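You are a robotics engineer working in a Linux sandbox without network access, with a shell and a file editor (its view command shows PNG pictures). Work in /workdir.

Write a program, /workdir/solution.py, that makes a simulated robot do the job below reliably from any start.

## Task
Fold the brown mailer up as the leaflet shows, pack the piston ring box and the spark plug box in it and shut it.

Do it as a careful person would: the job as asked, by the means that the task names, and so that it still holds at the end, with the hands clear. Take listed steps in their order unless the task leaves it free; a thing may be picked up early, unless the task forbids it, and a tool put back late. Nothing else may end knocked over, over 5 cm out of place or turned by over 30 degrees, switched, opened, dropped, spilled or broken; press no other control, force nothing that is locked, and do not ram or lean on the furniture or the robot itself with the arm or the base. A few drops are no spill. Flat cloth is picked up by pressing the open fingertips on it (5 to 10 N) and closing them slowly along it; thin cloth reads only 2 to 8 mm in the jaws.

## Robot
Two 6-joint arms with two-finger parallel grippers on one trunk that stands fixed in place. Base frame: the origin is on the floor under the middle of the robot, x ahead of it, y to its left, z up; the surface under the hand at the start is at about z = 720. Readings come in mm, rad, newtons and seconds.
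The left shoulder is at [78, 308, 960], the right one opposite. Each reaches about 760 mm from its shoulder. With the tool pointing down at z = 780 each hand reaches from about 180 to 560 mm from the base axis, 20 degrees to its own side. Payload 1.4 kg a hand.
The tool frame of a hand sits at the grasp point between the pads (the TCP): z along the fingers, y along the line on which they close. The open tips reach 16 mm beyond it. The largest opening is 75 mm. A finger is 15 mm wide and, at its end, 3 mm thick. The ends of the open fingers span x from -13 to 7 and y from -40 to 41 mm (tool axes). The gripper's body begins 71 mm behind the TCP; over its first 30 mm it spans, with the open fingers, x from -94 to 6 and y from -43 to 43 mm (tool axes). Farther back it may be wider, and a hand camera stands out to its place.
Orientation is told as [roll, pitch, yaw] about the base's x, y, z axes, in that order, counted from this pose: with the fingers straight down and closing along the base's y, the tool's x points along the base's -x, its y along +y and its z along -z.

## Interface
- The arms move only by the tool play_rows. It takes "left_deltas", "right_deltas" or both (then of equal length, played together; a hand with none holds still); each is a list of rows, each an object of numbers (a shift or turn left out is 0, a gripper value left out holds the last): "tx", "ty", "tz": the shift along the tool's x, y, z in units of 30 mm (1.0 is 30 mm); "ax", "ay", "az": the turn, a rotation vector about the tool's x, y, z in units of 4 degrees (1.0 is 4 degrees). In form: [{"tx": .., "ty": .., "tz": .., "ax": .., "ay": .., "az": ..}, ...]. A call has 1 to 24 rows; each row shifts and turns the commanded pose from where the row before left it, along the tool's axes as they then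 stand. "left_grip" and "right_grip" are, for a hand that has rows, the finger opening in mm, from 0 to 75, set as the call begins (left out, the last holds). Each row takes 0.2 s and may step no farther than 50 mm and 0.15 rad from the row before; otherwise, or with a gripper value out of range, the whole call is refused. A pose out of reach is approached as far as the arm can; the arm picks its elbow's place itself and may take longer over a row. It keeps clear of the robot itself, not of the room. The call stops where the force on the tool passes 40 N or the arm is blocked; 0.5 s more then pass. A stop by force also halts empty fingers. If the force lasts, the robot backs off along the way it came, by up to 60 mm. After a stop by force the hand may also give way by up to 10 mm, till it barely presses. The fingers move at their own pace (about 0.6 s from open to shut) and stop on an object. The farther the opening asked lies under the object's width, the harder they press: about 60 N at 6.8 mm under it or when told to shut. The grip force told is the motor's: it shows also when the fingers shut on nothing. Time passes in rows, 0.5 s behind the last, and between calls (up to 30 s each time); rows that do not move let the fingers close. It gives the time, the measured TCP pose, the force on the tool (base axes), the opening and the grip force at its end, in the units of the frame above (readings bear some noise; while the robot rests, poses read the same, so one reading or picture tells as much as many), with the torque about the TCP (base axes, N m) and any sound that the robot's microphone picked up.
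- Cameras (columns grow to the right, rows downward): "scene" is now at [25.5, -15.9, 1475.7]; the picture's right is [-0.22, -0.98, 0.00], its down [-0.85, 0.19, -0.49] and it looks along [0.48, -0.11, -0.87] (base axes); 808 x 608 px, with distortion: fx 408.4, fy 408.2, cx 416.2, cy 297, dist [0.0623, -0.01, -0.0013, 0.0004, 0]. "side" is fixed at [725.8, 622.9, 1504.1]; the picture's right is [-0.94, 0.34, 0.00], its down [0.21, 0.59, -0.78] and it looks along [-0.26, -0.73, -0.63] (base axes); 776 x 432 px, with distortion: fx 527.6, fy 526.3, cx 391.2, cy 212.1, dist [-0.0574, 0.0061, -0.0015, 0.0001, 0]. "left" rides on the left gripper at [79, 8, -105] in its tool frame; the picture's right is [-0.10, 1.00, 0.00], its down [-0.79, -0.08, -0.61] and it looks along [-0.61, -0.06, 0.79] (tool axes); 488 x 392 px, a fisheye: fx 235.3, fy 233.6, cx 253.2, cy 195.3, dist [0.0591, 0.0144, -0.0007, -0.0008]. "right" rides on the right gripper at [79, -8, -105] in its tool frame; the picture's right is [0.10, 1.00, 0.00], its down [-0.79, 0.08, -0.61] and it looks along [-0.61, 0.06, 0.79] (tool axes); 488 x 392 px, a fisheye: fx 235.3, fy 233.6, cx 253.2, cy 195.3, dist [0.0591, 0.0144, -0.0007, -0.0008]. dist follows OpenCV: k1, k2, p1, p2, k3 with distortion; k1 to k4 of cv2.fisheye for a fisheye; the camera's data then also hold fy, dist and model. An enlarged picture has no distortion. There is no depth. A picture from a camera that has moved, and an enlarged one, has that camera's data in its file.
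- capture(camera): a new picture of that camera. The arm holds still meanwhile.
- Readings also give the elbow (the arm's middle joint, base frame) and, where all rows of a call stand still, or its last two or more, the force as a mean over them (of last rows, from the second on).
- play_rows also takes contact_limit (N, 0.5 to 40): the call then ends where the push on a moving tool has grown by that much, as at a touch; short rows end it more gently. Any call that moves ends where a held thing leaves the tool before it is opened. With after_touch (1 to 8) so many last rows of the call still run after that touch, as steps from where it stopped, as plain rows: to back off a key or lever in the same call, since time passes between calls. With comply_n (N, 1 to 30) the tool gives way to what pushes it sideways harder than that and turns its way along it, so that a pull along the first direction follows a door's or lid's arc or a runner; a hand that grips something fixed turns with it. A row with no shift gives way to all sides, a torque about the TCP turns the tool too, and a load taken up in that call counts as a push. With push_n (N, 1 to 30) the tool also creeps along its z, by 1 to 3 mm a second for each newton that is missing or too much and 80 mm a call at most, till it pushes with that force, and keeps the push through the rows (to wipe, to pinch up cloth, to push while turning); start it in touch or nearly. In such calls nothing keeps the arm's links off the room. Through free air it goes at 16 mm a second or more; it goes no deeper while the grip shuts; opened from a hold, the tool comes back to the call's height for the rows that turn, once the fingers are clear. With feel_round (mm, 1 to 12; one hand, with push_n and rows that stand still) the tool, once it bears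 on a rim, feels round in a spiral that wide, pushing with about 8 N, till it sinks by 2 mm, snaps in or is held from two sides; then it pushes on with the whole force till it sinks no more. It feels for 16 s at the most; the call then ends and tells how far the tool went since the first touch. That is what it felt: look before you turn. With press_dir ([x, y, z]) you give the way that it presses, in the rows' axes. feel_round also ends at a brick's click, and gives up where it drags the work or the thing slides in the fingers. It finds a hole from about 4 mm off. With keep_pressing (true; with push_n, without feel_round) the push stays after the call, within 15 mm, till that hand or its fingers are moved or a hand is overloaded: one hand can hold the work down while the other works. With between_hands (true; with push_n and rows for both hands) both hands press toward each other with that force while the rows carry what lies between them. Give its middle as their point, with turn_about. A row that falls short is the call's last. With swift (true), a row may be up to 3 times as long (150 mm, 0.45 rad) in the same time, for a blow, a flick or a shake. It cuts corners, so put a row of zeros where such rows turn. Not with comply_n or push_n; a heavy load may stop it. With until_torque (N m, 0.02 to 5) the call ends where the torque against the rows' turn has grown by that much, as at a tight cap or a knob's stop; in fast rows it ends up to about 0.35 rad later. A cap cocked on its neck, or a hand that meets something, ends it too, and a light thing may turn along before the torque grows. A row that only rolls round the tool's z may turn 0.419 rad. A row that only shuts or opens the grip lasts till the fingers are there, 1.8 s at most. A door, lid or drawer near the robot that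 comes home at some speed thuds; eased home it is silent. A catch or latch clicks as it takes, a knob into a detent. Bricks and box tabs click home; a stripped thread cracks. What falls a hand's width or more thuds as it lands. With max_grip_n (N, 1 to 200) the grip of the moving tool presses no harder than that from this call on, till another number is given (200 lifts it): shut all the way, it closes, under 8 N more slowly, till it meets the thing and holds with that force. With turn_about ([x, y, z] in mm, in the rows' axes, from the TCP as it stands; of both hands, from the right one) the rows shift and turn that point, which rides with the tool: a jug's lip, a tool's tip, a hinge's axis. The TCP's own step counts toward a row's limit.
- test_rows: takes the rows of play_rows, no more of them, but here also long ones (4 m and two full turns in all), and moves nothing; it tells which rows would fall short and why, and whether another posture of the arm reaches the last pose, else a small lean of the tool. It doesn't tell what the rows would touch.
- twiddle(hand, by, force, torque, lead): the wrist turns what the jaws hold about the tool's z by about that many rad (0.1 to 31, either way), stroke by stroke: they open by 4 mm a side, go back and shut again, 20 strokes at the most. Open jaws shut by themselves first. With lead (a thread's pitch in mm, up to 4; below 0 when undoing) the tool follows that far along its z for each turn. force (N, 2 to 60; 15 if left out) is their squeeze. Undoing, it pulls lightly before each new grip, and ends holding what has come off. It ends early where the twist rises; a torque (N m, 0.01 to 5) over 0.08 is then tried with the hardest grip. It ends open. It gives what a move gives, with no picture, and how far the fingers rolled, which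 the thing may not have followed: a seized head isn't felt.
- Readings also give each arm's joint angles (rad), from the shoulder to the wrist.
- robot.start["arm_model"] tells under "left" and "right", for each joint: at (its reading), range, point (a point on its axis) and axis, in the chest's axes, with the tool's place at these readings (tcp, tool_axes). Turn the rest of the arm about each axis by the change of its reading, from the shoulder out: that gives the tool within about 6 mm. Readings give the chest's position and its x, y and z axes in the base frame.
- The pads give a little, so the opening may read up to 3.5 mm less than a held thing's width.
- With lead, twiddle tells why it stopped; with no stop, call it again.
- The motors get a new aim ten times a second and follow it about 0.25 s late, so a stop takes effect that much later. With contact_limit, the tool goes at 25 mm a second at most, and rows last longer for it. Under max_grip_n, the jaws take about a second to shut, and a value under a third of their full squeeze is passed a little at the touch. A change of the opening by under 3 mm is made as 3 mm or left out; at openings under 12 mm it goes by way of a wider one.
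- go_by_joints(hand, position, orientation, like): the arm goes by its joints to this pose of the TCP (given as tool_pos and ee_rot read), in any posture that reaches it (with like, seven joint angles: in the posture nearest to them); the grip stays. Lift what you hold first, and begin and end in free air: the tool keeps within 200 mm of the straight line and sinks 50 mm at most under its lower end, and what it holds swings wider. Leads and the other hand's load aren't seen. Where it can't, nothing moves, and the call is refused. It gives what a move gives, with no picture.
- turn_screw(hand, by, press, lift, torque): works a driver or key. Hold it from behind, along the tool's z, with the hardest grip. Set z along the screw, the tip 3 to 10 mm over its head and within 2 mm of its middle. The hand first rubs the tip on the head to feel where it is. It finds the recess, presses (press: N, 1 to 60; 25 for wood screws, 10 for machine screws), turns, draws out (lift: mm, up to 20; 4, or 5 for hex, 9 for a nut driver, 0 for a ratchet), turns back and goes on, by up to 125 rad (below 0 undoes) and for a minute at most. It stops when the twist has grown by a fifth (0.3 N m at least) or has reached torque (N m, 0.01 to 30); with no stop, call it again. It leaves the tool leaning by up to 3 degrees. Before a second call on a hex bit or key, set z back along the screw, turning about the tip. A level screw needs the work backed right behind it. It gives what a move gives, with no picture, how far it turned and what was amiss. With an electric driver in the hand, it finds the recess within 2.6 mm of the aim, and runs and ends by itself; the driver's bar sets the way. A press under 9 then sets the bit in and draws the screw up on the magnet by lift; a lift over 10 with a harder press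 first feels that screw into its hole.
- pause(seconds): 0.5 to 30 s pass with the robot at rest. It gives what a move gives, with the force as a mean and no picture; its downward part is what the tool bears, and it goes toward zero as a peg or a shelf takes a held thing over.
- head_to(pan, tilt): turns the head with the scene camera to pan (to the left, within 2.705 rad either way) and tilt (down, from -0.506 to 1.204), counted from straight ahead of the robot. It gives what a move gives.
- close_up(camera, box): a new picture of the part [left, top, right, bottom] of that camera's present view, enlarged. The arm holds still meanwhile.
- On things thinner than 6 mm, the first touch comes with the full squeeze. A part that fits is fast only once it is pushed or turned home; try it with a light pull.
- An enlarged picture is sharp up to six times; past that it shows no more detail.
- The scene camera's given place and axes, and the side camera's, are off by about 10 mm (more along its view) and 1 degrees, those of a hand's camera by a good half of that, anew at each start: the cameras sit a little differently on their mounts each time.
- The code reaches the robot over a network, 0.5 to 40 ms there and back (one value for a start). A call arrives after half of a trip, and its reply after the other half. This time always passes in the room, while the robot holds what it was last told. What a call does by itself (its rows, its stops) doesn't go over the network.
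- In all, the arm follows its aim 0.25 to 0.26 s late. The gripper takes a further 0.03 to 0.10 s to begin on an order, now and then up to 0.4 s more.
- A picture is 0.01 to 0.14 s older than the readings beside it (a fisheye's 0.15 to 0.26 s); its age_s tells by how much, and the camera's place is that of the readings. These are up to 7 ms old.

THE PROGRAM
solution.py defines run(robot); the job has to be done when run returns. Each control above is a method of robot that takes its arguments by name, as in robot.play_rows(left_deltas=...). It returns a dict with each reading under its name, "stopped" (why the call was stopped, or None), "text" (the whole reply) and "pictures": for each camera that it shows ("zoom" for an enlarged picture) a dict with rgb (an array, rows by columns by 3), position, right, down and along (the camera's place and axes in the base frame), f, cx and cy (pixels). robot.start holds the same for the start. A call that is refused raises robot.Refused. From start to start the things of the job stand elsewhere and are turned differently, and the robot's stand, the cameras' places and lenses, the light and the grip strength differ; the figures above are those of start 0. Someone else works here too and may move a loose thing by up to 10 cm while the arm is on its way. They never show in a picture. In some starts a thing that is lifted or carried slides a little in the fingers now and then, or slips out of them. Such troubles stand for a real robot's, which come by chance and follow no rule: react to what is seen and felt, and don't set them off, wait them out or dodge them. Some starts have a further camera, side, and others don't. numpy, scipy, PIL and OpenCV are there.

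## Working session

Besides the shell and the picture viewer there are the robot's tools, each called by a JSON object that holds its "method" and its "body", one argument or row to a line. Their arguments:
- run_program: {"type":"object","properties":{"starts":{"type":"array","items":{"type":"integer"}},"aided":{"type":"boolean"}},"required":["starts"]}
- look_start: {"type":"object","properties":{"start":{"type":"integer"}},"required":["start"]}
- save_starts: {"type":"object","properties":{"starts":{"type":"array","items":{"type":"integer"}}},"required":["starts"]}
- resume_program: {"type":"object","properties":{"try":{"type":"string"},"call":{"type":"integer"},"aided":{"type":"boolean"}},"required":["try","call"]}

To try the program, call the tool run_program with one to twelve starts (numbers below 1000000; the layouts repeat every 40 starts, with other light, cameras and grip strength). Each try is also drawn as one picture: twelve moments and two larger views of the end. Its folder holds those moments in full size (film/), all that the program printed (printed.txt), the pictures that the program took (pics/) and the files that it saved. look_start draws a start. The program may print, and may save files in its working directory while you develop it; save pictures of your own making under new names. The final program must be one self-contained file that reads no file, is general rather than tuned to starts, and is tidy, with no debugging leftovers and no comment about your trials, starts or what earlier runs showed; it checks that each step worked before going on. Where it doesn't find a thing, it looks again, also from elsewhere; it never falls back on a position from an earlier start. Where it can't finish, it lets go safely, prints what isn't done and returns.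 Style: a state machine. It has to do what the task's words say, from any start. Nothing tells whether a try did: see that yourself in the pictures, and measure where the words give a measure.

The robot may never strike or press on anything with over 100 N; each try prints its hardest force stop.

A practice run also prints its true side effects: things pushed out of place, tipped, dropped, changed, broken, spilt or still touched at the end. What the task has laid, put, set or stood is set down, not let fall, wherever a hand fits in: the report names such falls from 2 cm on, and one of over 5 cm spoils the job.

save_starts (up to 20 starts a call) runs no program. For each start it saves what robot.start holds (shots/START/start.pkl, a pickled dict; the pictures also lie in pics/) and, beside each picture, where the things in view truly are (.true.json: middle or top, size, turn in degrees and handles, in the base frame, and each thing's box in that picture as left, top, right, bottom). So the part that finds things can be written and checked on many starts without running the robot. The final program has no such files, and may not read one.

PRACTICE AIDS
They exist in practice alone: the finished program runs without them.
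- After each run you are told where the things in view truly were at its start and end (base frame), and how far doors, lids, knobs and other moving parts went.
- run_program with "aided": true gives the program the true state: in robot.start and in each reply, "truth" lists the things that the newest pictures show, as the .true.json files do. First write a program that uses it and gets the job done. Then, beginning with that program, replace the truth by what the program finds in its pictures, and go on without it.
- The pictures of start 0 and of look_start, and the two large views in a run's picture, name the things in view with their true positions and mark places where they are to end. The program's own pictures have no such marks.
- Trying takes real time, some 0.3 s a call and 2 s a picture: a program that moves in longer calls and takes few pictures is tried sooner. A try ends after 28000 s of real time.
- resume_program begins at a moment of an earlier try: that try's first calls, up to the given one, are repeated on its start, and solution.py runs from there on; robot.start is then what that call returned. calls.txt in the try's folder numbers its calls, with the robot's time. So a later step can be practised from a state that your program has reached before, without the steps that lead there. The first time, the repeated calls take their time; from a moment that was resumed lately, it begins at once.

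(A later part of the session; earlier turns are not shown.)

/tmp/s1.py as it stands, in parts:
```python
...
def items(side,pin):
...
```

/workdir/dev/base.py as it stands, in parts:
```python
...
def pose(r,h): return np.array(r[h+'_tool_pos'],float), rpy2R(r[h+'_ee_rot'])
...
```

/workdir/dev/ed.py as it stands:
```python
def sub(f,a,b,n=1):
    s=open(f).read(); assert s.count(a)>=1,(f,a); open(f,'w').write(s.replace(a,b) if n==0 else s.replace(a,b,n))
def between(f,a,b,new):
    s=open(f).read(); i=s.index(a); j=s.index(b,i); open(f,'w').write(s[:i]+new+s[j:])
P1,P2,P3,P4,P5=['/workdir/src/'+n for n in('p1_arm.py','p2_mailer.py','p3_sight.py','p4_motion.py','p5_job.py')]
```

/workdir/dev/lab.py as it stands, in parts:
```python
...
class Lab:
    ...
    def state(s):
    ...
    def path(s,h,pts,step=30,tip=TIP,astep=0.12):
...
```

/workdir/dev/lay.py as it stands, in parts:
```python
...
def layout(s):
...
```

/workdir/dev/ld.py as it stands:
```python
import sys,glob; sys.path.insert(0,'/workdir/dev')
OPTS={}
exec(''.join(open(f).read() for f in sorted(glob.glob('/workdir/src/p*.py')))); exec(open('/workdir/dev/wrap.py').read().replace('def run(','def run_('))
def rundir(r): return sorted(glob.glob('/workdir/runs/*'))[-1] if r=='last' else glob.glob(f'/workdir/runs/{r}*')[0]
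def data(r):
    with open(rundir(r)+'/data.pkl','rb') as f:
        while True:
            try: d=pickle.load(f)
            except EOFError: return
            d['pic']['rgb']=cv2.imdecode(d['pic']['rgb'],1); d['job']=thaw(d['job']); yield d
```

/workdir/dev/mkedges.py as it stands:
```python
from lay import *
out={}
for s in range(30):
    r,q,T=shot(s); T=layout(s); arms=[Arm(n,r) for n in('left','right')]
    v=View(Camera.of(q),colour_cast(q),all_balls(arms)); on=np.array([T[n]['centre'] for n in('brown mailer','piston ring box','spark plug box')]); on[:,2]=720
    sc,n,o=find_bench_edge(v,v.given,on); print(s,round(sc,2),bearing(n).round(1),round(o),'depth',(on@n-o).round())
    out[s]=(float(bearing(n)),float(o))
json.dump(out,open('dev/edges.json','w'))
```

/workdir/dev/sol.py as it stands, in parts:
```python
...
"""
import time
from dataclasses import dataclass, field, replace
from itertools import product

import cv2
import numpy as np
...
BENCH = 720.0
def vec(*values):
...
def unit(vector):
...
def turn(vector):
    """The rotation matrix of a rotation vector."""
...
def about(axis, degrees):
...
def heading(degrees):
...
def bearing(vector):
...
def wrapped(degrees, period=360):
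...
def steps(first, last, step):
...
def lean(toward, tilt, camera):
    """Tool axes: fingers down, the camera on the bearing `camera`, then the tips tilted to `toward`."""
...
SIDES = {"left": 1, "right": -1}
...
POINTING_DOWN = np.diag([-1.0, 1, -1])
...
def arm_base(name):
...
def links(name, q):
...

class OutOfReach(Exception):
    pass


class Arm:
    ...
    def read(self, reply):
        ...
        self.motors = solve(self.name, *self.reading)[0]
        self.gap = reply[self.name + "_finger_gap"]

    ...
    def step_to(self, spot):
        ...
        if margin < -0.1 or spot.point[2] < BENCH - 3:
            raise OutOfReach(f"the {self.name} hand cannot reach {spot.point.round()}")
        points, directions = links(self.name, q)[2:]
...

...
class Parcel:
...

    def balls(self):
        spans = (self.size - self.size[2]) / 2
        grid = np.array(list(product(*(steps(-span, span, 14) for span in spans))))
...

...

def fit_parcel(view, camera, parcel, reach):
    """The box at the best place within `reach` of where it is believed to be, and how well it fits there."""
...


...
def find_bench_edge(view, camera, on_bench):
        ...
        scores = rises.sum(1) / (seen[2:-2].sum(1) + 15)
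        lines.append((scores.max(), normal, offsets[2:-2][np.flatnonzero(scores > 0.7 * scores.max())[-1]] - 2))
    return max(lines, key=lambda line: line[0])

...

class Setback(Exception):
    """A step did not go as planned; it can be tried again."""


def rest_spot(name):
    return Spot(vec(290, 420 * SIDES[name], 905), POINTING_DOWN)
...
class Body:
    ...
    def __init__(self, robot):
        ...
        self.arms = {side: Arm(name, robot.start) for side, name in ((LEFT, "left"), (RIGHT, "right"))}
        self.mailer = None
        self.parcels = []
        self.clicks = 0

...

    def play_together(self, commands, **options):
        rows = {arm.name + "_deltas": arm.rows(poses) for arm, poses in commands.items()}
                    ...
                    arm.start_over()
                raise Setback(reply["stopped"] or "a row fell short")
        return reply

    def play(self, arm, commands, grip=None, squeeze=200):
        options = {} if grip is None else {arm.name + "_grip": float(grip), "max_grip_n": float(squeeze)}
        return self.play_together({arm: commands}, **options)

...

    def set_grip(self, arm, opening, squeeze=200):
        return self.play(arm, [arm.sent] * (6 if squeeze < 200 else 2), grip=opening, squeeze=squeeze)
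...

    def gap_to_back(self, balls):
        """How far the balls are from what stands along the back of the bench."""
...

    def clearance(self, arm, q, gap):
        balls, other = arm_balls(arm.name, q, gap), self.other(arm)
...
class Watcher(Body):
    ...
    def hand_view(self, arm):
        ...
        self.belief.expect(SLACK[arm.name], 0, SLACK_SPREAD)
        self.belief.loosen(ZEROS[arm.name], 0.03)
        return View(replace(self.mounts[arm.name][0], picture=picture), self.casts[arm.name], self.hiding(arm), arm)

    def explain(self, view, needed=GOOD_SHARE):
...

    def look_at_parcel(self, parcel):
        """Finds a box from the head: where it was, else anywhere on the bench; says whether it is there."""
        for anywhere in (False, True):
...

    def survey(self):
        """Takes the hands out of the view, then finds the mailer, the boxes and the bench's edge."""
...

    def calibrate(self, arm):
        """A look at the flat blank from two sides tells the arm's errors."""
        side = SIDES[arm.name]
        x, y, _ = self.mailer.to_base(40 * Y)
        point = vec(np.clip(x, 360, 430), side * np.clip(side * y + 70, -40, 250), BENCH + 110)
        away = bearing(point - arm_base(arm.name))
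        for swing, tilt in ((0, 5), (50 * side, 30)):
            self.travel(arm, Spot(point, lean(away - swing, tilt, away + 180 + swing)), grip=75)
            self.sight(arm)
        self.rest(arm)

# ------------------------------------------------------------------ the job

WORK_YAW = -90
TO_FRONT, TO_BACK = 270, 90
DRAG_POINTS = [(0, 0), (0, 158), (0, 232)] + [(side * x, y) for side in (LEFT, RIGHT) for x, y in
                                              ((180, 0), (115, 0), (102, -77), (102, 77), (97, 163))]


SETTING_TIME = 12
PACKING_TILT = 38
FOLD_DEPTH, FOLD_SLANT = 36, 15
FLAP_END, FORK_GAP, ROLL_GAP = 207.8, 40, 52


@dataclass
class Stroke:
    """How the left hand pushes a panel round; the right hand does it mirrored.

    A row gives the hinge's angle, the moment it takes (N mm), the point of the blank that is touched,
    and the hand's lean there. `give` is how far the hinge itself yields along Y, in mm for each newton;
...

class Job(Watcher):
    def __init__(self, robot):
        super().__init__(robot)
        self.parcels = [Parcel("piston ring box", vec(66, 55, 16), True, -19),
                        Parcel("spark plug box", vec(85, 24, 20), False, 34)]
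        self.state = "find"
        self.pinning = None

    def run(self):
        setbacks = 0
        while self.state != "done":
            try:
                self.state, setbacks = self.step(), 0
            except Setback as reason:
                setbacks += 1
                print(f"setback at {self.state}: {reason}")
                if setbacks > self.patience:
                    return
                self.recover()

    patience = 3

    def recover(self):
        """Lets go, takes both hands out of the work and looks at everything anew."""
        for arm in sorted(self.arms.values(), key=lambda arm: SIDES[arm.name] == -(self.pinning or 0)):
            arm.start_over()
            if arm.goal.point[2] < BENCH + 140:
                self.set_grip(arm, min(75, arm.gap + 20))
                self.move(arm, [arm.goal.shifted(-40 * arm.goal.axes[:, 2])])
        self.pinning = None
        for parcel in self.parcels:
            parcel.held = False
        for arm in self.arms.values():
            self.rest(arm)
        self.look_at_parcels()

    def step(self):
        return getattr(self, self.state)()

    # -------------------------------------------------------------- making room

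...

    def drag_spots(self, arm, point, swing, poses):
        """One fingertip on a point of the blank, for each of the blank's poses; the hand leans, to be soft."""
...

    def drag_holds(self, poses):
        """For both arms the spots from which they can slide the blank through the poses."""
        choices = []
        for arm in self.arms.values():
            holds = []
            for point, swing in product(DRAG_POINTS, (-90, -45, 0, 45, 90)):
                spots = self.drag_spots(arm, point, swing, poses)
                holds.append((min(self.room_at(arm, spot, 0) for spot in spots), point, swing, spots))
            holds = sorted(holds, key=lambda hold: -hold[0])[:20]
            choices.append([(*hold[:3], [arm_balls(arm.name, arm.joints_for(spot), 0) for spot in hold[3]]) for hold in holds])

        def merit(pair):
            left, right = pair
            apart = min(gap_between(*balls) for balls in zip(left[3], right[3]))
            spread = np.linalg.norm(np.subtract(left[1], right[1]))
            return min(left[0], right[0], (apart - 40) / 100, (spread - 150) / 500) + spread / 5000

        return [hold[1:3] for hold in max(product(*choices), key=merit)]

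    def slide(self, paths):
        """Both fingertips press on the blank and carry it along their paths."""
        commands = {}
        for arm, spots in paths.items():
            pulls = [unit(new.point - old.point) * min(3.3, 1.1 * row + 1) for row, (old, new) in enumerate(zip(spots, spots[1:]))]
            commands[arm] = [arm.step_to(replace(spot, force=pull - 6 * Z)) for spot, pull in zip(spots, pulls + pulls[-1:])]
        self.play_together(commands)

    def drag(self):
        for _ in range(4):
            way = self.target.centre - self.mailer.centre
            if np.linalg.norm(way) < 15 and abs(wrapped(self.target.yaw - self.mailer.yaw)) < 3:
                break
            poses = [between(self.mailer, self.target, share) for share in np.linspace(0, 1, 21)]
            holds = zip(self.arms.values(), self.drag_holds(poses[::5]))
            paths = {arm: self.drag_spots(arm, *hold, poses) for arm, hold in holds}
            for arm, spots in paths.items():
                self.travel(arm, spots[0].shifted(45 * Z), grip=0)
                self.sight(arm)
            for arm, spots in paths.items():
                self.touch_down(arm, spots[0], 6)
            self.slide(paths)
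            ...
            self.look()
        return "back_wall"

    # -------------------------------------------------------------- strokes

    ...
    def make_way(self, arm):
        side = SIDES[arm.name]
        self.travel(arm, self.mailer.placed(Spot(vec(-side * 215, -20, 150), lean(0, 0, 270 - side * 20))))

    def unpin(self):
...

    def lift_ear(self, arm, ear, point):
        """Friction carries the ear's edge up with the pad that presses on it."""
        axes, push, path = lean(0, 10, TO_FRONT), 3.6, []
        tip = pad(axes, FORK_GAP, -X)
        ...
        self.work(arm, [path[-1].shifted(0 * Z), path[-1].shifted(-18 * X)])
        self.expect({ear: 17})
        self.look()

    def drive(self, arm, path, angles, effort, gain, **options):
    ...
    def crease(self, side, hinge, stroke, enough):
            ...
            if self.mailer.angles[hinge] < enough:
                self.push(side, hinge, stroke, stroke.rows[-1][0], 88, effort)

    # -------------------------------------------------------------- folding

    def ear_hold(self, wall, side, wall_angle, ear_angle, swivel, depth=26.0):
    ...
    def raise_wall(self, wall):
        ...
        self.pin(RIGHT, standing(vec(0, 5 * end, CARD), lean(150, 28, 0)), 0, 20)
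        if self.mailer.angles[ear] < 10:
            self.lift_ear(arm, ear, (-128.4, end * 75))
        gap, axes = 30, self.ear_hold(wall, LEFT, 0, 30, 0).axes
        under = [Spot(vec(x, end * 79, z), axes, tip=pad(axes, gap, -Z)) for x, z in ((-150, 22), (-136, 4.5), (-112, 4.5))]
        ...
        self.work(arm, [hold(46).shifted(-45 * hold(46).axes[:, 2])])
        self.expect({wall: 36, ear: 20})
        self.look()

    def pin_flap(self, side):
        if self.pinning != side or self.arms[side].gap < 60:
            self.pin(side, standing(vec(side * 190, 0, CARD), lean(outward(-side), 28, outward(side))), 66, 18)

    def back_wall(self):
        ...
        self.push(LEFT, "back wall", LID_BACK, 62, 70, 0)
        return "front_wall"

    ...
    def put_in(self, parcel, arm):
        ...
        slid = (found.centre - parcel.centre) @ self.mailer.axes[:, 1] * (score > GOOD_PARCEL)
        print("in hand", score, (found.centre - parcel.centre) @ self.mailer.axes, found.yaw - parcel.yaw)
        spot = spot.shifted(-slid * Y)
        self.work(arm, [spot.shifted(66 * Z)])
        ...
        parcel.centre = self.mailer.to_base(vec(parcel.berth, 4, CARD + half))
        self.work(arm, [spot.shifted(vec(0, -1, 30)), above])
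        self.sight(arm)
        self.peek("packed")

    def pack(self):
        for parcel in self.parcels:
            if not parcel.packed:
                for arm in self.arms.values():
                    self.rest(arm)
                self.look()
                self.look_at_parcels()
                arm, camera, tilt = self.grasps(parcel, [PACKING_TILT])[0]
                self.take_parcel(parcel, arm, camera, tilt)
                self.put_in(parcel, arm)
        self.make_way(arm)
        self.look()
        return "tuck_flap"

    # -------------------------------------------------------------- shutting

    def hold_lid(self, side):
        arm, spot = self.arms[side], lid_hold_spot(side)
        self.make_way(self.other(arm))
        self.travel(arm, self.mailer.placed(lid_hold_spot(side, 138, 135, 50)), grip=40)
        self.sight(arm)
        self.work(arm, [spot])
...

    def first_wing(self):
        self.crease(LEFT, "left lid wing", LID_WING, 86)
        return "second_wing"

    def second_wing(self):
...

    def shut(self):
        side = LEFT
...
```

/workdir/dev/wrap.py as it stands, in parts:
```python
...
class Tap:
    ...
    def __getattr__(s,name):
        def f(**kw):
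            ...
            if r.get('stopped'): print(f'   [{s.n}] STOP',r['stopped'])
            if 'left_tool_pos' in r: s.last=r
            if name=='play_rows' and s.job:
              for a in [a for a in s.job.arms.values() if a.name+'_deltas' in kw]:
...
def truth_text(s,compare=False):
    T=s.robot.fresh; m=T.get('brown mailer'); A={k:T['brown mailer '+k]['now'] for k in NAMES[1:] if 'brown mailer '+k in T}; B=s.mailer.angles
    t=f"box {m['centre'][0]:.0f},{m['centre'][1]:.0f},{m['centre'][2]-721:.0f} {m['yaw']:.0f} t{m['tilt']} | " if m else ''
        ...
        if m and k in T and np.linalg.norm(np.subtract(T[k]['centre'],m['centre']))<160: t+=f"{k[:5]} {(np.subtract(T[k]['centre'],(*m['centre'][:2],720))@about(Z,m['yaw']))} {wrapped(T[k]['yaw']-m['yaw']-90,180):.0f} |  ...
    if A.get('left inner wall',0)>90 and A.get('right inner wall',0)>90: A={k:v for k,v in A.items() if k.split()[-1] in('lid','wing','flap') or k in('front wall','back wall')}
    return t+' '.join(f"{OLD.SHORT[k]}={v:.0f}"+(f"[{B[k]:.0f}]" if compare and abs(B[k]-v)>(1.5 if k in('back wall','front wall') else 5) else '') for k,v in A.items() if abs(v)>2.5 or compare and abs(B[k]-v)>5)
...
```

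```bash
cd /workdir && cp -r src src_ctx11 && python3 - <<'E'
import sys; sys.path.insert(0,'dev')
from ed import *
sub(P3,"offsets[2:-2][np.flatnonzero(scores > 0.7 * scores.max())[-1]] - 2))","offsets[2:-2][np.flatnonzero(scores >= scores.max() - 0.3 * abs(scores.max()))[-1]] - 2))")
# errors
sub(P1,'''class OutOfReach(Exception):
    pass
''','''class Setback(Exception):
    """A step did not go as planned; it can be tried again."""
''')
sub(P1,'raise OutOfReach(','raise Setback(')
sub(P4,'raise OutOfReach(','raise Setback(')
sub(P4,'''class Setback(Exception):
    """A step did not go as planned; it can be tried again."""


''','')
sub(P4,'''        self.mailer = None
        self.parcels = []
''','''        self.mailer = self.edge = None
        self.parcels = []
''')
between(P4,'    def gap_to_back(self, balls):','    def clearance(','''    def depth(self, points):
        """How far behind the bench's front edge points are."""
        normal, offset = self.edge
        return points @ normal - offset

    def gap_to_back(self, balls):
        """How far the balls are from what stands along the back of the bench."""
        if self.edge is None:
            return np.inf
        depth, height = self.depth(balls[:, :3]), balls[:, 2] - BENCH
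        return min((np.hypot(np.maximum(back - depth, 0), np.maximum(height - top, 0)) - balls[:, 3]).min()
                   for back, top in BACK_OF_BENCH)

    def room_at(self, arm, spot, gap):
        """How comfortable a spot is for an arm: below 0 it is out of reach or too near the trunk."""
        margin = arm.margin(spot)
        if margin < 0.06:
            return margin - 0.06
        balls = arm_balls(arm.name, arm.joints_for(spot), gap)
        return min(margin - 0.06, (gap_to_trunk(balls) - 20) / 100, (self.gap_to_back(balls) - 10) / 100, 0.25)

''')
sub(P4,'''        self.belief.loosen(ZEROS[arm.name], 0.03)
''','''        self.belief.loosen(ZEROS[arm.name], 0.03)
        self.adopt()
''')
s=open(P4).read(); i=s.index('    def survey(self):')
open(P4,'w').write(s[:i]+'''    def calibrate(self, arm):
        """A look at the flat blank from two sides tells the arm's errors."""
        side = SIDES[arm.name]
        x, y, _ = self.mailer.to_base(40 * Y)
        for swing, tilt in ((0, 5), (50 * side, 30)):
            for nearer in range(0, 300, 15):
                point = vec(np.clip(x - nearer / 2, 360, 430), side * np.clip(side * y + 70 + nearer, -40, 250), BENCH + 110)
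                away = bearing(point - arm_base(arm.name))
                spot = Spot(point, lean(away - swing, tilt, away + 180 + swing))
                if arm.margin(spot) > 0.15:
                    break
            self.travel(arm, spot, grip=75)
            self.sight(arm)
        self.rest(arm)

    def survey(self):
        """Takes the hands out of the view, then finds the mailer, the boxes and the bench's edge."""
        for arm in self.arms.values():
            self.go_by_joints(arm, rest_spot(arm.name))
        self.call("head_to", pan=HEAD_PAN, tilt=HEAD_TILT)
        self.head = Camera.of(self.call("capture", camera="scene")["pictures"]["scene"])
        self.belief.state[PLACE] = 400, -100, -90
        view = self.search_mailer()
        self.look()
        for arm in self.arms.values():
            self.calibrate(arm)
        self.look_at_parcels()
        on_bench = np.array([thing.centre for thing in (self.mailer, *self.parcels)])
        self.edge = find_bench_edge(view, view.camera(self.belief.state), on_bench)[1:]
''')
E
OMP_NUM_THREADS=1 python3 dev/mkedges.py | tail -9
cat > dev/t1.py <<'E'
from lay import *
E=json.load(open('dev/edges.json'))
class B(Job):
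    def __init__(s,r): Body.__init__(s,types.SimpleNamespace(start=r))
r=shot(0)[0]; j=B(r); rng=np.random.default_rng(0)
def best(p):
    out=[]
    for arm,q,tilt in product(j.arms.values(),range(4),(10,20,30,38,45,52)):
        if p.size[1-q%2]>70: continue
        sp=j.grasp_spot(p,p.yaw+90*q,tilt); out.append((min(arm.margin(w) for w in(sp,sp.shifted(45*Z))),arm.name[0],q%2,tilt))
    return max(out)
for s in range(30):
    T=layout(s); t=f'{s:2d}'
    for n,size in(('piston ring box',(66,55,16)),('spark plug box',(85,24,20))):
        p=Parcel(n,vec(*size),True,0,vec(*T[n]['centre']),T[n]['yaw']); b=best(p)
        R=[best(replace(p,centre=p.centre+heading(rng.uniform(0,360))*rng.uniform(50,100),yaw=p.yaw+rng.uniform(-20,20)))[0]>.06 for _ in range(10)]
        t+=f'  {b[0]:5.2f} {b[1:]} {sum(R)}'
    print(t)
E
OMP_NUM_THREADS=1 python3 dev/t1.py
```

```text
21 0.57 0.0 358 depth [115. 200.  78.]
22 0.68 -46.0 193 depth [130. 182. 186.]
23 0.8 -44.5 93 depth [269.  88.  95.]
24 0.69 -45.5 147 depth [207. 291.  74.]
25 0.78 -45.5 116 depth [220. 275.  60.]
26 0.78 -44.5 254 depth [127. 338.  94.]
27 0.77 -46.0 84 depth [243. 105.  56.]
28 0.58 -43.5 89 depth [189. 293. 104.]
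29 0.45 -46.0 80 depth [210. 252.  66.]
 0   0.73 ('r', 0, 52) 10  -0.35 ('l', 0, 52) 2
 1   0.86 ('r', 0, 52) 10   0.99 ('l', 0, 10) 10
 2   1.07 ('l', 1, 20) 10  -0.01 ('l', 0, 52) 3
 3  -0.11 ('r', 0, 52) 6   0.91 ('l', 0, 52) 10
 4   0.34 ('l', 0, 52) 8   0.53 ('r', 0, 52) 10
 5   1.11 ('l', 1, 45) 10   0.99 ('l', 0, 10) 10
 6   0.90 ('l', 1, 52) 10   1.08 ('l', 0, 20) 10
 7   0.70 ('r', 1, 52) 10   0.63 ('r', 0, 52) 9
 8   1.07 ('l', 1, 38) 10   0.80 ('l', 0, 45) 10
 9   0.83 ('l', 0, 52) 10   0.20 ('l', 0, 52) 6
10   0.30 ('r', 1, 52) 6   0.93 ('l', 0, 52) 10
11   0.86 ('l', 0, 52) 10   0.67 ('l', 0, 38) 9
12   1.11 ('l', 0, 30) 10   0.35 ('l', 0, 52) 9
13   0.37 ('l', 1, 52) 8   1.04 ('l', 0, 30) 10
14   1.08 ('l', 0, 45) 10   0.80 ('r', 0, 52) 10
15   0.86 ('l', 0, 52) 10   0.66 ('r', 0, 52) 9
16   1.03 ('l', 1, 38) 10   0.05 ('l', 0, 52) 3
17   0.84 ('r', 0, 52) 10   1.05 ('l', 0, 38) 10
18   1.03 ('l', 1, 52) 10   0.92 ('l', 0, 52) 10
19   0.21 ('l', 1, 52) 6   0.32 ('l', 0, 52) 7
20   1.01 ('l', 0, 52) 10   0.09 ('r', 0, 52) 4
21   1.02 ('l', 1, 45) 10   1.01 ('l', 0, 30) 10
22   0.40 ('l', 0, 52) 8   0.50 ('r', 0, 52) 9
23   1.10 ('l', 0, 20) 10   1.03 ('r', 0, 45) 10
24   0.52 ('r', 1, 52) 10   0.81 ('l', 0, 20) 10
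25   0.56 ('r', 1, 52) 9   0.56 ('l', 0, 10) 10
26   0.46 ('r', 0, 52) 9   0.68 ('r', 0, 52) 10
27   1.08 ('l', 1, 20) 10   1.06 ('r', 0, 45) 10
28   0.74 ('l', 0, 52) 10   1.08 ('l', 0, 20) 10
29   1.00 ('l', 1, 52) 10   1.10 ('l', 0, 20) 10
```

```bash
cd /workdir && python3 - <<'E'
import sys; sys.path.insert(0,'dev')
from ed import *
between(P5,'class Job(Watcher):','    def drag_spots(','''class Job(Watcher):
    """The state machine: each state is a method that gives the name of the next."""

    def __init__(self, robot):
        super().__init__(robot)
        self.parcels = [Parcel("piston ring box", vec(66, 55, 16), True, -19),
                        Parcel("spark plug box", vec(85, 24, 20), False, 34)]
        self.state, self.stage = "find", STAGES[0]
        self.target = self.pinning = None

    def run(self):
        setbacks = Counter()
        while self.state != "done":
            try:
                self.state = self.step()
            except (Setback, self.robot.Refused) as reason:
                print(f"Setback in {self.state}: {reason}")
                setbacks[self.stage] += 1
                if setbacks[self.stage] > PATIENCE:
                    return self.give_up()
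                self.state = "recover"
        print("The mailer is folded, packed and shut.")

    def step(self):
        if self.state in STAGES:
            self.stage = self.state
            if not self.in_place():
                raise Setback("the mailer has wandered off")
        return getattr(self, self.state)()

    def let_go(self):
        """Sets down what is carried and draws both hands out of the work, the one that holds the mailer last."""
        for arm in sorted(self.arms.values(), key=lambda arm: arm is self.arms.get(self.pinning)):
            arm.start_over()
            if arm.goal.point[2] < BENCH + 180:
                self.set_grip(arm, min(75, arm.gap + 20))
                way = Z if arm.goal.axes[2, 2] < -0.75 else -arm.goal.axes[:, 2]
                spots = [arm.goal.shifted(by * way) for by in (20, 40, 60, 75)]
                self.move(arm, [arm.goal, *takewhile(lambda spot: arm.margin(spot) > 0, spots)])
        self.pinning = None
        for parcel in self.parcels:
            parcel.held = False
        for arm in self.arms.values():
            self.rest(arm)
            self.go_by_joints(arm, rest_spot(arm.name))

    def recover(self):
        self.let_go()
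        if self.target is None:
            return "find"
        self.look()
        self.look_at_parcels()
        return "park"

    def give_up(self):
        print("Not done:", ", ".join(STAGES[STAGES.index(self.stage):]).replace("_", " "))
        try:
            self.let_go()
        except (Setback, self.robot.Refused) as reason:
            print(f"The hands are not clear: {reason}")

    # -------------------------------------------------------------- making room

    def find(self):
        self.survey()
        places = [Mailer(vec(x, y, BENCH), WORK_YAW) for x in range(400, 470, 5) for y in range(-130, 45, 5)]
        places = [place for place in places if self.depth(place.to_base(FLOOR_CORNERS)).min() > 12]
        if not places:
            raise Setback("there is no room on the bench")
        self.target = min(places, key=lambda place: np.hypot(2.5 * (place.centre[0] - 400), place.centre[1] - 10))
        return "park"

    def grasp_spot(self, parcel, camera, tilt):
        """The hand across a box, its tips tilted away from the camera's side."""
        point = vec(*parcel.centre[:2], BENCH + 4 + 6 * np.sin(np.radians(tilt))) - heading(camera) * tilt / 6
        return Spot(point, lean(camera + 180, tilt, camera))

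    def room_over(self, arm, spot):
        return min(self.room_at(arm, where, 75) for where in (spot, spot.shifted(HOVER * Z)))

    def grasps(self, parcel, tilts, quarters=(0, 2)):
        """The ways to take a box, as (arm, camera bearing, tilt), the best first; odd quarters take it by its ends."""
        found = []
        for arm, quarter, tilt in product(self.arms.values(), quarters, tilts):
            spot = self.grasp_spot(parcel, parcel.yaw + 90 * quarter, tilt)
            room = self.room_over(arm, spot)
            if room > 0 and parcel.size[1 - quarter % 2] < 70:
                balls = arm_balls(arm.name, arm.joints_for(spot), 75)
                gaps = [other.gap_to(balls) for other in self.parcels if other.name != parcel.name]
                gaps += [gap + 2 * CARD for gap in self.mailer.gaps_to(balls).values()]
                if min(gaps) > 0:
                    found.append((room - abs(tilt - 20) / 200 - quarter % 2 * 0.3, arm, parcel.yaw + 90 * quarter, tilt))
        return [way[1:] for way in sorted(found, key=lambda way: -way[0])]

    def lies_free(self, parcel, spare):
        """Whether a box is well on the bench and clear of the other one and of the mailer."""
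        ball = parcel.ball()
        return (30 + spare < self.depth(parcel.centre) < 360 - spare
                and all(other.gap_to(ball) > 2 * spare for other in self.parcels if other.name != parcel.name)
                and min(self.mailer.gaps_to(ball).values()) > spare)

    def out_of_the_way(self, parcel, spare):
        """Whether a box leaves room for the mailer on its way to its place, and for the hands there."""
        (x, y, _), ball = self.target.from_base(parcel.centre), parcel.ball()
        return (max(y - 170, abs(x) - 295) > ball[0, 3] + spare
                and all(min(between(self.mailer, self.target, share).gaps_to(ball).values()) > 4 + spare
                        for share in np.linspace(0, 1, 5)))

    def take_parcel(self, parcel, arm, camera, tilt):
        self.travel(arm, self.grasp_spot(parcel, camera, tilt).shifted(HOVER * Z), grip=75)
        yaw = parcel.yaw
        self.sight_parcel(arm, parcel)
        spot = self.grasp_spot(parcel, camera + wrapped(parcel.yaw - yaw, 90), tilt)
        for height in (20, 0):
            self.move(arm, [spot.shifted(height * Z)])
            self.settle(arm, 2)
        self.set_grip(arm, 0, squeeze=14)
        self.tell(arm, "gripped")
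        if abs(arm.gap - abs(spot.axes[:, 1] @ about(Z, parcel.yaw)) @ parcel.size) > 8:
            raise Setback(f"the {parcel.name} is not in the fingers")
        parcel.held = True

    def carry(self, parcel, grasp, place):
        arm = grasp[0]
        self.take_parcel(parcel, *grasp)
        self.move(arm, [arm.goal.shifted(HOVER * Z)], pace=20)
        self.travel(arm, place.shifted(HOVER * Z))
        self.move(arm, [place.shifted(6 * Z)])
        self.move(arm, [replace(place, force=-2 * Z)], pace=4)
        self.set_grip(arm, 75)
        parcel.held, parcel.centre = False, vec(*place.tcp[:2], parcel.centre[2])
        self.move(arm, [place.shifted(HOVER * Z)])
        self.rest(arm)

    def pull_nearer(self, parcel):
        """Slides a box that no hand can take toward the nearer shoulder, with a fingertip on its top."""
        def touch(tilt, camera):
            length = heading(parcel.yaw) * np.sign(heading(parcel.yaw) @ heading(home))
            point = parcel.centre + length * (parcel.size[0] - parcel.size[1]) / 3 + parcel.size[2] / 2 * Z
            return standing(point - 3 * heading(home), lean(home + 180, tilt, home + camera))

        arm = min(self.arms.values(), key=lambda arm: np.linalg.norm(parcel.centre - arm_base(arm.name)))
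        home = bearing(arm_base(arm.name) - parcel.centre)
        pulls = [length * heading(home + swing) for length in (75, 50) for swing in (0, 30, -30, 55, -55)]
        pull = next((pull for pull in pulls if self.lies_free(replace(parcel, centre=parcel.centre + pull), 0)), pulls[0])
        attitude = max([(42, 0), *product((52, 62), (85, -85))], key=lambda attitude: self.room_at(
            arm, touch(*attitude).shifted(25 * Z), 0) - attitude[0] / 400)
        self.travel(arm, touch(*attitude).shifted(25 * Z), grip=0)
        self.sight_parcel(arm, parcel)
        spot = touch(*attitude)
        self.touch_down(arm, spot, 6)
        self.slide({arm: [spot.shifted(share * pull) for share in np.linspace(0, 1, 10)]})
        parcel.centre = parcel.centre + pull
        self.rest(arm)

    def put_aside(self, parcel):
        """Takes a box out of the way to where it can be taken for packing, else to where the left hand gets at it."""
        places = [replace(parcel, centre=vec(x, y, parcel.centre[2])) for x in range(400, 720, 15) for y in range(-150, 420, 15)]
        places.sort(key=lambda place: np.linalg.norm(place.centre - arm_base("left")))
        grasps = self.grasps(parcel, (10, 20, 30, 38, 45, 51), range(4))
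        final = [place for place in places if 45 < self.depth(place.centre) < 345 and self.out_of_the_way(place, 14)]
        for choice, takers in ((final, SIDES), (places, ["left"])):
            choice = list(islice((place for place in choice if self.lies_free(place, 16)), 60))
            for (arm, camera, tilt), place, swing in product(grasps, choice, (0, 35, -35, 70, -70)):
                toward = bearing(arm_base(arm.name) - place.centre) + swing
                spot, there = self.grasp_spot(place, toward, tilt), replace(place, yaw=parcel.yaw + toward - camera)
                if self.room_over(arm, spot) > 0 and all(
                        any(taker.name in takers for taker, *_ in self.grasps(replace(there, yaw=there.yaw + off), [PACKING_TILT]))
                        for off in (-12, 12)):
                    return self.carry(parcel, (arm, camera, tilt), spot)
        self.pull_nearer(parcel)

    def park(self):
        for _ in range(8):
            in_the_way = [parcel for parcel in self.parcels if not parcel.packed
                          and not (self.out_of_the_way(parcel, 0) and self.grasps(parcel, [PACKING_TILT]))]
            if not in_the_way:
                return "drag"
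            self.put_aside(min(in_the_way, key=lambda parcel: np.linalg.norm(parcel.centre - arm_base("left"))))
            self.look_at_parcels()
        raise Setback("the boxes are still in the way")

''')
between(P5,'    def drag_holds(','    # -------------------------------------------------------------- strokes','''    def drag_holds(self, poses):
        """For both arms the spots from which they can slide the blank through the poses."""
        frames = list(panel_frames(self.mailer.angles).values())
        points = [point for point in DRAG_POINTS if frames[panel_at(vec(*point))][0][2, 2] > 0.99
                  and min(self.depth(pose.to_base(vec(*point, 0))) for pose in poses) > 12]
        choices = []
        for arm in self.arms.values():
            holds = []
            for point, swing in product(points, (-90, -45, 0, 45, 90)):
                spots = self.drag_spots(arm, point, swing, poses)
                balls = [arm_balls(arm.name, arm.joints_for(spot), 0) for spot in spots]
                room = min(self.room_at(arm, spot, 0) for spot in spots)
                holds.append((min(room, (min(self.mailer.gaps_to(balls[0]).values()) + 5) / 10), point, swing, balls))
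            choices.append(sorted(holds, key=lambda hold: -hold[0])[:20])

        def merit(pair):
            left, right = pair
            apart = min(gap_between(*balls) for balls in zip(left[3], right[3]))
            spread = np.linalg.norm(np.subtract(left[1], right[1]))
            return min(left[0], right[0], (apart - 40) / 100, (spread - 150) / 500) + spread / 5000

        if not points:
            raise Setback("the mailer cannot be slid")
        return [hold[1:3] for hold in max(product(*choices), key=merit)]

    def slide(self, paths):
        """Fingertips that press on a thing carry it along their paths, and rise from it."""
        commands = {}
        for arm, spots in paths.items():
            pulls = [unit(new.point - old.point) * min(3.3, 1.1 * row + 1) for row, (old, new) in enumerate(zip(spots, spots[1:]))]
            commands[arm] = [arm.step_to(replace(spot, force=pull - 6 * Z)) for spot, pull in zip(spots, pulls + pulls[-1:])]
        self.play_together(commands)
        ends = {arm: arm.spot(arm.goal.tip).point * (1, 1, 0) + spots[-1].point * Z for arm, spots in paths.items()}
        self.play_together({arm: arm.follow([replace(arm.goal, point=end + up * Z, force=-down * Z)
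                                             for up, down in ((0, 4), (8, 0), (30, 0))], 15) for arm, end in ends.items()})

    def slide_flat(self, poses):
        holds = zip(self.arms.values(), self.drag_holds(poses[::5]))
        paths = {arm: self.drag_spots(arm, *hold, poses) for arm, hold in holds}
        for arm, spots in paths.items():
            self.travel(arm, spots[0].shifted(HOVER * Z), grip=0)
            self.sight(arm)
        for arm, spots in paths.items():
            self.touch_down(arm, spots[0], 6)
        self.slide(paths)

    def slide_by_wall(self, poses):
        side = max(self.arms, key=lambda side: min(
            self.room_at(self.arms[side], pose.placed(hold_spot(side)), 36) for pose in poses[::5]))
        self.hold(side, hold_spot(side))
        self.move(self.arms[side], [pose.placed(hold_spot(side)) for pose in poses])
        self.unpin()

    def in_place(self, within=32, turned=8):
        return (np.linalg.norm(self.target.centre - self.mailer.centre) < within
                and abs(wrapped(self.target.yaw - self.mailer.yaw)) < turned)

    def drag(self):
        for tries in range(5):
            flat = self.mailer.angles["front wall"] < 70
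            if self.in_place(12 + 4 * tries, 3 + tries) or not flat and self.in_place():
                return self.stage
            poses = [between(self.mailer, self.target, share) for share in np.linspace(0, 1, 21)]
            (self.slide_flat if flat else self.slide_by_wall)(poses)
            self.belief.expect(PLACE, (*self.target.centre[:2], self.target.yaw), (6, 6, 3))
            self.adopt()
            for arm in self.arms.values():
                self.rest(arm)
            self.search_mailer()
            self.look()
        raise Setback("the mailer does not get to its place")

''')
sub(P5,'''WORK_YAW = -90
''','''STAGES = ("back_wall", "front_wall", "left_ears", "right_ears", "right_side", "left_side", "pack",
          "tuck_flap", "first_wing", "second_wing", "shut")
PATIENCE = 4            # setbacks that a stage may have
WORK_YAW = -90
HOVER = 42
''')
sub(P5,'''(97, 163))]


SETTING''','''(97, 163))]
SETTING''')
sub(P5,'''        self.travel(arm, self.mailer.placed(Spot(vec(-side * 215, -20, 150), lean(0, 0, 270 - side * 20))))
''','''        spot = self.mailer.placed(Spot(vec(-side * 215, -20, 150), lean(0, 0, 270 - side * 20)))
        self.travel(arm, spot if self.room_at(arm, spot, arm.gap) > 0 else rest_spot(arm.name))
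''')
sub(P5,'''                self.push(side, hinge, stroke, stroke.rows[-1][0], 88, effort)
''','''                self.push(side, hinge, stroke, stroke.rows[-1][0], 88, effort)
        if self.mailer.angles[hinge] < enough - 12:
            raise Setback(f"the {hinge} springs back")
''')
sub(P5,'''            self.pin(side, standing(vec(side * 190, 0, CARD), lean(outward(-side), 28, outward(side))), 66, 18)
''','''            x = next((x for x in (190, 170, 135) if self.depth(self.mailer.to_base(side * x * X)) > 12), 115)
            self.pin(side, standing(vec(side * x, 0, CARD), lean(outward(-side), 28, outward(side))), 66, 18)
''')
for w,n in(("back wall","back_wall"),("front wall","front_wall")):
    sub(P5,f'''        if self.mailer.angles["{w}"] < 30:
            self.raise_wall("{w}")
            return "{n}"
''',f'''        if self.mailer.angles["{w}"] < 30:
            self.raise_wall("{w}")
''')
sub(P5,'''        self.expect({wall: 36, ear: 20})
        self.look()
''','''        self.expect({wall: 36, ear: 20})
        self.look()
        if self.mailer.angles[wall] < 25:
            raise Setback(f"the {wall} has not come up")
''')
sub(P5,'''        self.expect({ear: 17})
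        self.look()
''','''        self.expect({ear: 17})
        self.look()
''')
sub(P5,'''        if self.mailer.angles[ear] < 10:
            self.lift_ear(arm, ear, (-128.4, end * 75))
''','''        for push in (3.6, 4.4, 3.0):
            if self.mailer.angles[ear] < 10:
                self.lift_ear(arm, ear, (-128.4, end * 75), push)
        if self.mailer.angles[ear] < 10:
            raise Setback(f"the {ear} does not come up")
''')
sub(P5,'def lift_ear(self, arm, ear, point):','def lift_ear(self, arm, ear, point, push):')
sub(P5,'axes, push, path = lean(0, 10, TO_FRONT), 3.6, []','axes, path = lean(0, 10, TO_FRONT), []')
sub(P5,'''        print("in hand", score, (found.centre - parcel.centre) @ self.mailer.axes, found.yaw - parcel.yaw)
''','''        self.note("in hand", round(score, 2), (found.centre - parcel.centre) @ self.mailer.axes, found.yaw - parcel.yaw)
''')
between(P5,'''        self.work(arm, [spot.shifted(vec(0, -1, 30)), above])''','    # -------------------------------------------------------------- shutting','''        self.work(arm, [spot.shifted(vec(0, -1, 30)), above])
        view = self.sight(arm, parcel.balls())
        view.balls = self.hiding(arm)
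        found, score = fit_parcel(view, view.camera(self.belief.state), parcel, 16)
        self.note("packed", round(score, 2), self.mailer.from_base(found.centre), wrapped(found.yaw - self.mailer.yaw - 90, 180))
        self.peek("packed")

    def pack(self):
        for parcel in self.parcels:
            if not parcel.packed:
                for arm in self.arms.values():
                    self.rest(arm)
                self.look()
                self.look_at_parcels()
                grasps = self.grasps(parcel, [PACKING_TILT])
                if not grasps:
                    raise Setback(f"the {parcel.name} cannot be taken where it lies")
                self.take_parcel(parcel, *grasps[0])
                self.put_in(parcel, grasps[0][0])
        for arm in self.arms.values():
            self.make_way(arm)
        self.look()
        return "tuck_flap"

''')
sub(P5,'''    def first_wing(self):
''','''    def first_wing(self):
        if not self.pinning:
            self.hold_lid(RIGHT)
''')
s=open(P5).read(); i=s.index('    def shut(self):')
open(P5,'w').write(s[:i]+'''    def tuck_in(self, side):
        """The open hand takes the fold between lid and tuck flap, and swings it on till the flap is behind the front wall."""
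        arm, lid, tuck = self.arms[side], self.mailer.angles["lid"], self.mailer.angles["tuck flap"]
        first = fold_spot(side, lid, tuck, 54)
        self.travel(arm, self.mailer.placed(first.shifted(25 * Z)), grip=54)
        self.sight(arm)
        self.work(arm, [first.shifted(6 * Z)])
        self.settle(arm, 1.5)
        self.work(arm, [fold_spot(side, lid, angle, 54, 3 * min(1, (angle - tuck) / 15)) for angle in steps(tuck, 105, 6)], pace=6)
        for least, tuck, gap, closing in ((10, 117, 43, 0.7), (25, 127, 33, 2)):
            self.work(arm, [fold_spot(side, max(lid, least), tuck, gap, 2.5, closing)], pace=6, grip=gap, squeeze=12)
        self.peek("vee")
        effort = self.drive(arm, lambda angle, effort: fold_spot(side, angle, 127, 33, 1.5, 2.5 * effort),
                            steps(max(lid, 25), 72, 5), 1, 0.07)
        self.peek("72")
        for tilt, gap in ((29, 40), (15, 49), (0, 60)):
            effort = self.drive(arm, lambda angle, effort: lid_spot(side, angle, tilt, gap, 3.5 * effort), [70], effort, 0.07, grip=gap)
        self.work(arm, [lid_spot(side, angle, 0, 60, 4 * effort) for angle in steps(70, 90, 5)], pace=5)

    def shut(self):
        lid, tuck = self.mailer.angles["lid"], self.mailer.angles["tuck flap"]
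        spots = [lambda side: fold_spot(side, lid, tuck, 54).shifted(25 * Z), lambda side: fold_spot(side, 72, 127, 33)]
        side = max(self.arms, key=lambda side: min(self.arms[side].margin(self.mailer.placed(spot(side))) for spot in spots))
        arm = self.arms[side]
        if lid < 74:
            self.tuck_in(side)
        else:
            self.travel(arm, self.mailer.placed(lid_spot(side, lid, 0, 60, 0).shifted(25 * Z)), grip=60)
            self.sight(arm)
            self.work(arm, [lid_spot(side, angle, 0, 60, 4) for angle in steps(lid, 90, 5)], pace=5)
        self.work(arm, [lid_spot(side, 90, 0, 60, 14)])
        self.call("pause", seconds=SETTING_TIME)
        self.work(arm, [lid_spot(side, 90, 0, 60, 0), lid_spot(side, 90, 0, 60, 0).shifted(50 * Z)], pace=8)
        self.expect({"lid": 85, "tuck flap": 90})
        for arm in self.arms.values():
            self.rest(arm)
        self.look()
        if self.mailer.angles["lid"] < 86:
            raise Setback("the lid does not stay shut")
        return "done"


def run(robot):
    Job(robot).run()
''')
sub(P1,'''import time
from dataclasses import dataclass, field, replace
from itertools import product
''','''import time
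from collections import Counter
from dataclasses import dataclass, field, replace
from itertools import islice, product, takewhile
''')
sub(P2,'''    def balls(self):
''','''    def ball(self):
        """One ball that holds the box however it is turned."""
        return vec(*self.centre[:2], BENCH, np.linalg.norm(self.size[:2]) / 2)[None]

    def balls(self):
''')
sub(P4,'''    def look_at_parcel(self, parcel):
''','''    def sight_parcel(self, arm, parcel):
        """Sees from a hand just where a box lies; one that is not about where it was is a setback."""
        view = self.hand_view(arm)
        self.explain(view, 0.5)
        found, score = fit_parcel(view, view.camera(self.belief.state), parcel, 20)
        self.note("parcel from hand", round(score, 2), found.centre - parcel.centre, wrapped(found.yaw - parcel.yaw, 180))
        if score < GOOD_PARCEL or abs(wrapped(found.yaw - parcel.yaw, 180)) > 20:
            raise Setback(f"the {parcel.name} is not where it was")
        parcel.centre, parcel.yaw = found.centre, found.yaw

    def look_at_parcel(self, parcel):
''')
E
cat > dev/dryall.py <<'E'
"""dryall.py STARTS [--from STATE] [--stop STATE] [--target x,y] [-v]: whole job against a perfect robot with true places"""
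import sys; from lay import *
A=sys.argv[1:]; V='-v' in A; A=[a for a in A if a!='-v']; O={}
while len(A)>1 and A[-2].startswith('--'): O[A[-2][2:]]=A[-1]; A=A[:-2]
EDG=json.load(open('/workdir/dev/edges.json'))
class Fake:
    Refused=ZeroDivisionError
    def __init__(s,start): s.start=start; s.n=0; s.rows=0; s.worst={}
    def bind(s,job): s.job=job; s.gaps={a.name:a.gap for a in job.arms.values()}; s.pose={a.name:a.sent for a in job.arms.values()}
    def reply(s):
        r={'stopped':None,'text':'click'}
        for a in s.job.arms.values():
            q=a.wanted-a.bending(a.wanted,a.load); p,R=links(a.name,q)[:2]
            r.update({a.name+'_tool_pos':p,a.name+'_ee_rot':Rotation.from_matrix(R@POINTING_DOWN).as_euler('xyz'),a.name+'_finger_gap':s.gaps[a.name]})
        return r
    def go_by_joints(s,hand,position,orientation,like): s.pose[hand]=vec(*position),Rotation.from_euler('xyz',orientation).as_matrix()@POINTING_DOWN; return s.reply()
    def play_rows(s,**kw):
        s.n+=1; job=s.job
        for a in job.arms.values():
            if a.name+'_grip' in kw:
                s.gaps[a.name]=g=kw[a.name+'_grip']
                for p in job.parcels:
                    if g==0 and kw['max_grip_n']==14 and np.linalg.norm(p.centre-a.goal.point)<30: s.gaps[a.name]=abs(a.goal.axes[:,1]@about(Z,p.yaw))@p.size; s.cam=(p,p.yaw-bearing(a.goal.axes[:,1]))
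                if g==75 and getattr(s,'cam',None): s.cam[0].yaw=s.cam[1]+bearing(a.goal.axes[:,1]); s.cam=None
            if a.name+'_deltas' not in kw: continue
            p,R=s.pose[a.name]; mg=tr=og=bk=999; o=job.other(a); ob=arm_balls(o.name,solve(o.name,*s.pose[o.name])[0],s.gaps[o.name]); both=o.name+'_deltas' in kw
            for d in kw[a.name+'_deltas']:
                s.rows+=1; g=lambda k:d.get(k,0); p=p+R@vec(g('tx'),g('ty'),g('tz'))*30; R=R@turn(np.radians(vec(g('ax'),g('ay'),g('az'))*4))
                q,m=solve(a.name,p,R); b=arm_balls(a.name,q,s.gaps[a.name]); mg=min(mg,m); tr=min(tr,gap_to_trunk(b)); og=min(og,999 if both else gap_between(b,ob)); bk=min(bk,job.gap_to_back(b))
            s.pose[a.name]=p,R; b=arm_balls(a.name,a.wanted,s.gaps[a.name]); z=(b[18:,2]-b[18:,3]).min()-720; mg=min(mg,a.margin(a.goal))
            fr=sys._getframe(); names=[]
            while fr: names.append(fr.f_code.co_name); fr=fr.f_back
            who=next(n for n in names if n not in('play_rows','call','play_together','play','move','work','settle','set_grip','drive'))
            for k,v,lim in(('reach',mg*100,6),('trunk',tr,8),('arms',og,10),('back',bk,0),('z',z,4)):
                if v<lim:
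                    key=(job.state,k,a.name[0],who); s.worst[key]=min(s.worst.get(key,999),round(v))
            if V: print(f"  [{s.n}] {job.state} {who} {a.name[0]} n{len(kw[a.name+'_deltas'])} reach {mg:.2f} trunk {tr:.0f} other {og:.0f} z {z:.0f}",job.mailer.from_base(a.goal.point))
        return s.reply()
    def __getattr__(s,k):
        if k=='cam': raise AttributeError
        return lambda **kw: s.reply()
class FV:
    balls=None
    def camera(s,*a): return None
import ld; G=ld.Job.run.__globals__; G['fit_parcel']=lambda v,c,p,r:(p,1.)
class Dry(Job):
    def __init__(s,robot,n):
        Body.__init__(s,robot); s.belief=Belief(); s.n=n; T=layout(n); s.log=[]
        s.parcels=[Parcel(k,vec(*z),g,b,vec(*T[k]['centre']),T[k]['yaw']) for k,z,g,b in(('piston ring box',(66,55,16),True,-19),('spark plug box',(85,24,20),False,34))]
        s.state,s.stage='find',STAGES[0]; s.target=s.pinning=None; m=T['brown mailer']; s.belief.state[PLACE]=*m['centre'][:2],m['yaw']; s.adopt()
    def survey(s):
        for a in s.arms.values(): s.go_by_joints(a,rest_spot(a.name))
        for a in s.arms.values(): s.calibrate(a)
        a,o=EDG[str(s.n)]; s.edge=heading(a),o
    def find(s):
        r=Job.find(s)
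        if 'target' in O: x,y,*a=eval(O['target']); s.target=Mailer(vec(x,y,720),a[0] if a else -90)
        return r
    def sight(s,*a,**k): return FV()
    def push(s,side,hinge,stroke,aim,goal,e): Job.push(s,side,hinge,stroke,aim,goal,e); s.expect({hinge:80 if 'tuck' in hinge else goal})
    def carry(s,p,g,pl): s.log.append(f"{p.name[0]}{g[0].name[0]}{g[2]}>{pl.point[0]:.0f},{pl.point[1]:.0f}"); Job.carry(s,p,g,pl)
    def pull_nearer(s,p): s.log.append(p.name[0]+'PULL'); Job.pull_nearer(s,p)
    def put_in(s,p,a): s.log.append('in '+a.name[0]); Job.put_in(s,p,a)
    def tuck_in(s,side): s.log.append(f'shut {side}'); Job.tuck_in(s,side)
    def look(s):
        if s.state=='shut': s.expect({'lid':90})
for k in('peek','look_at_parcels','look_at_parcel','tell','note','search_mailer','sight_parcel'): setattr(Dry,k,lambda *a,**k:None)
for n in map(int,A):
    r=Fake(pickle.load(open(f'/workdir/shots/{n}/start.pkl','rb'))); job=Dry(r,n); r.bind(job); t=time.time(); err=''
    try:
        while job.state not in('done',O.get('stop')): job.state=job.step()
    except Setback as e: err=f'SETBACK {job.state}: {e}'
    print(n,f"e{EDG[str(n)][1]:.0f}",job.target and job.target.centre[:2].round(),' '.join(job.log),f'| {r.n}c {r.rows}r {time.time()-t:.0f}s',err)
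    if r.worst: print('     ','; '.join(f"{k[0]}/{k[3]} {k[2]} {k[1]} {v}" for k,v in r.worst.items()))
E
cat >> dev/wrap.py <<'E'
Job.note=lambda s,*a:print(f'   [{s.robot.n}]',*a)
E
export OMP_NUM_THREADS=1; (python3 dev/dryall.py $(seq 0 14) --stop back_wall > /tmp/a.txt 2>&1 &  python3 dev/dryall.py $(seq 15 29) --stop back_wall > /tmp/b.txt 2>&1; wait); cat /tmp/a.txt /tmp/b.txt
```

```text
0 e193 [405. -25.] sPULL sl51>648,300 pl51>648,209 | 44c 414r 6s 
1 e107 [400.  10.] sl20>583,375 pr30>403,184 pl30>645,285 | 50c 436r 8s 
      drag/travel r reach 4
2 e306 [400.  10.] pl20>403,376 sPULL sl38>511,406 | 44c 387r 4s 
3 e255 [ 415. -100.] sl30>660,224 pPULL pr51>511,80 pl38>661,133 | 55c 463r 7s 
4 e132 [400.  10.] sl30>630,376 pl51>648,285 | 38c 357r 5s 
5 e120 [400.  10.] sl20>583,375 pl30>645,285 | 38c 347r 4s 
6 e92 [400.  10.] sl20>568,375 pl30>645,300 | 38c 337r 4s 
7 e265 [ 420. -110.] pl38>661,209 sr30>404,-42 sl38>661,103 | 49c 424r 5s 
8 e107 [400.  10.] pl20>613,375 sl30>645,270 | 38c 352r 5s 
9 e188 [405. -15.] pl30>645,300 sl51>648,193 | 38c 341r 4s 
10 e216 [410. -60.] sl30>645,239 pl51>648,148 | 38c 338r 4s 
11 e136 [400.  10.] sl30>645,300 pl30>645,209 | 38c 335r 4s 
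12 e357 [420.  10.] pl20>403,376 sl51>513,407 | 38c 329r 4s 
13 e155 [400.  10.] sl30>645,300 pl51>423,116 pl30>645,209 | 49c 425r 6s 
14 e114 [400.  10.] pl20>598,375 sl45>647,270 | 38c 331r 4s 
15 e155 [400.  10.] sl30>645,300 pl30>645,209 | 38c 362r 5s 
16 e139 [400.  10.] pl30>645,300 sPULL sl45>647,194 | 44c 396r 6s 
17 e146 [400.  10.] sl30>645,300 pr30>418,139 pl30>645,209 | 49c 409r 7s 
18 e196 [405. -30.] pl38>646,285 sl30>645,179 | 38c 334r 4s 
19 e249 [415. -85.] sl51>663,239 pr51>436,21 pl38>661,148 | 50c 432r 6s 
20 e255 [ 420. -100.] pl30>660,209 sr51>527,80 sl38>661,103 | 49c 411r 5s 
      park/travel r reach 6; park/take_parcel r reach 6; park/carry r reach 6
21 e358 [425.  10.] sl20>418,376 pl20>538,376 | 38c 332r 4s 
22 e193 [405. -30.] sl51>648,285 | 27c 270r 3s 
23 e93 [400.  10.] sl20>568,375 pl30>645,300 | 38c 338r 4s 
24 e147 [400.  10.] sl30>645,300 pl45>647,209 | 38c 343r 4s 
25 e116 [400.  10.] sl30>630,376 pl45>647,285 | 38c 348r 5s 
26 e254 [415. -95.] sl45>662,224 pr45>436,5 pl38>661,133 | 50c 442r 6s 
27 e84 [400.  10.] sl20>583,375 pl30>645,285 | 39c 376r 4s 
28 e89 [400.  10.] sl20>553,376 pl38>646,300 | 38c 338r 5s 
29 e80 [400.  10.] sl20>583,375 pr51>420,232 pl30>645,285 | 51c 442r 9s 
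      park/travel r back -9
```

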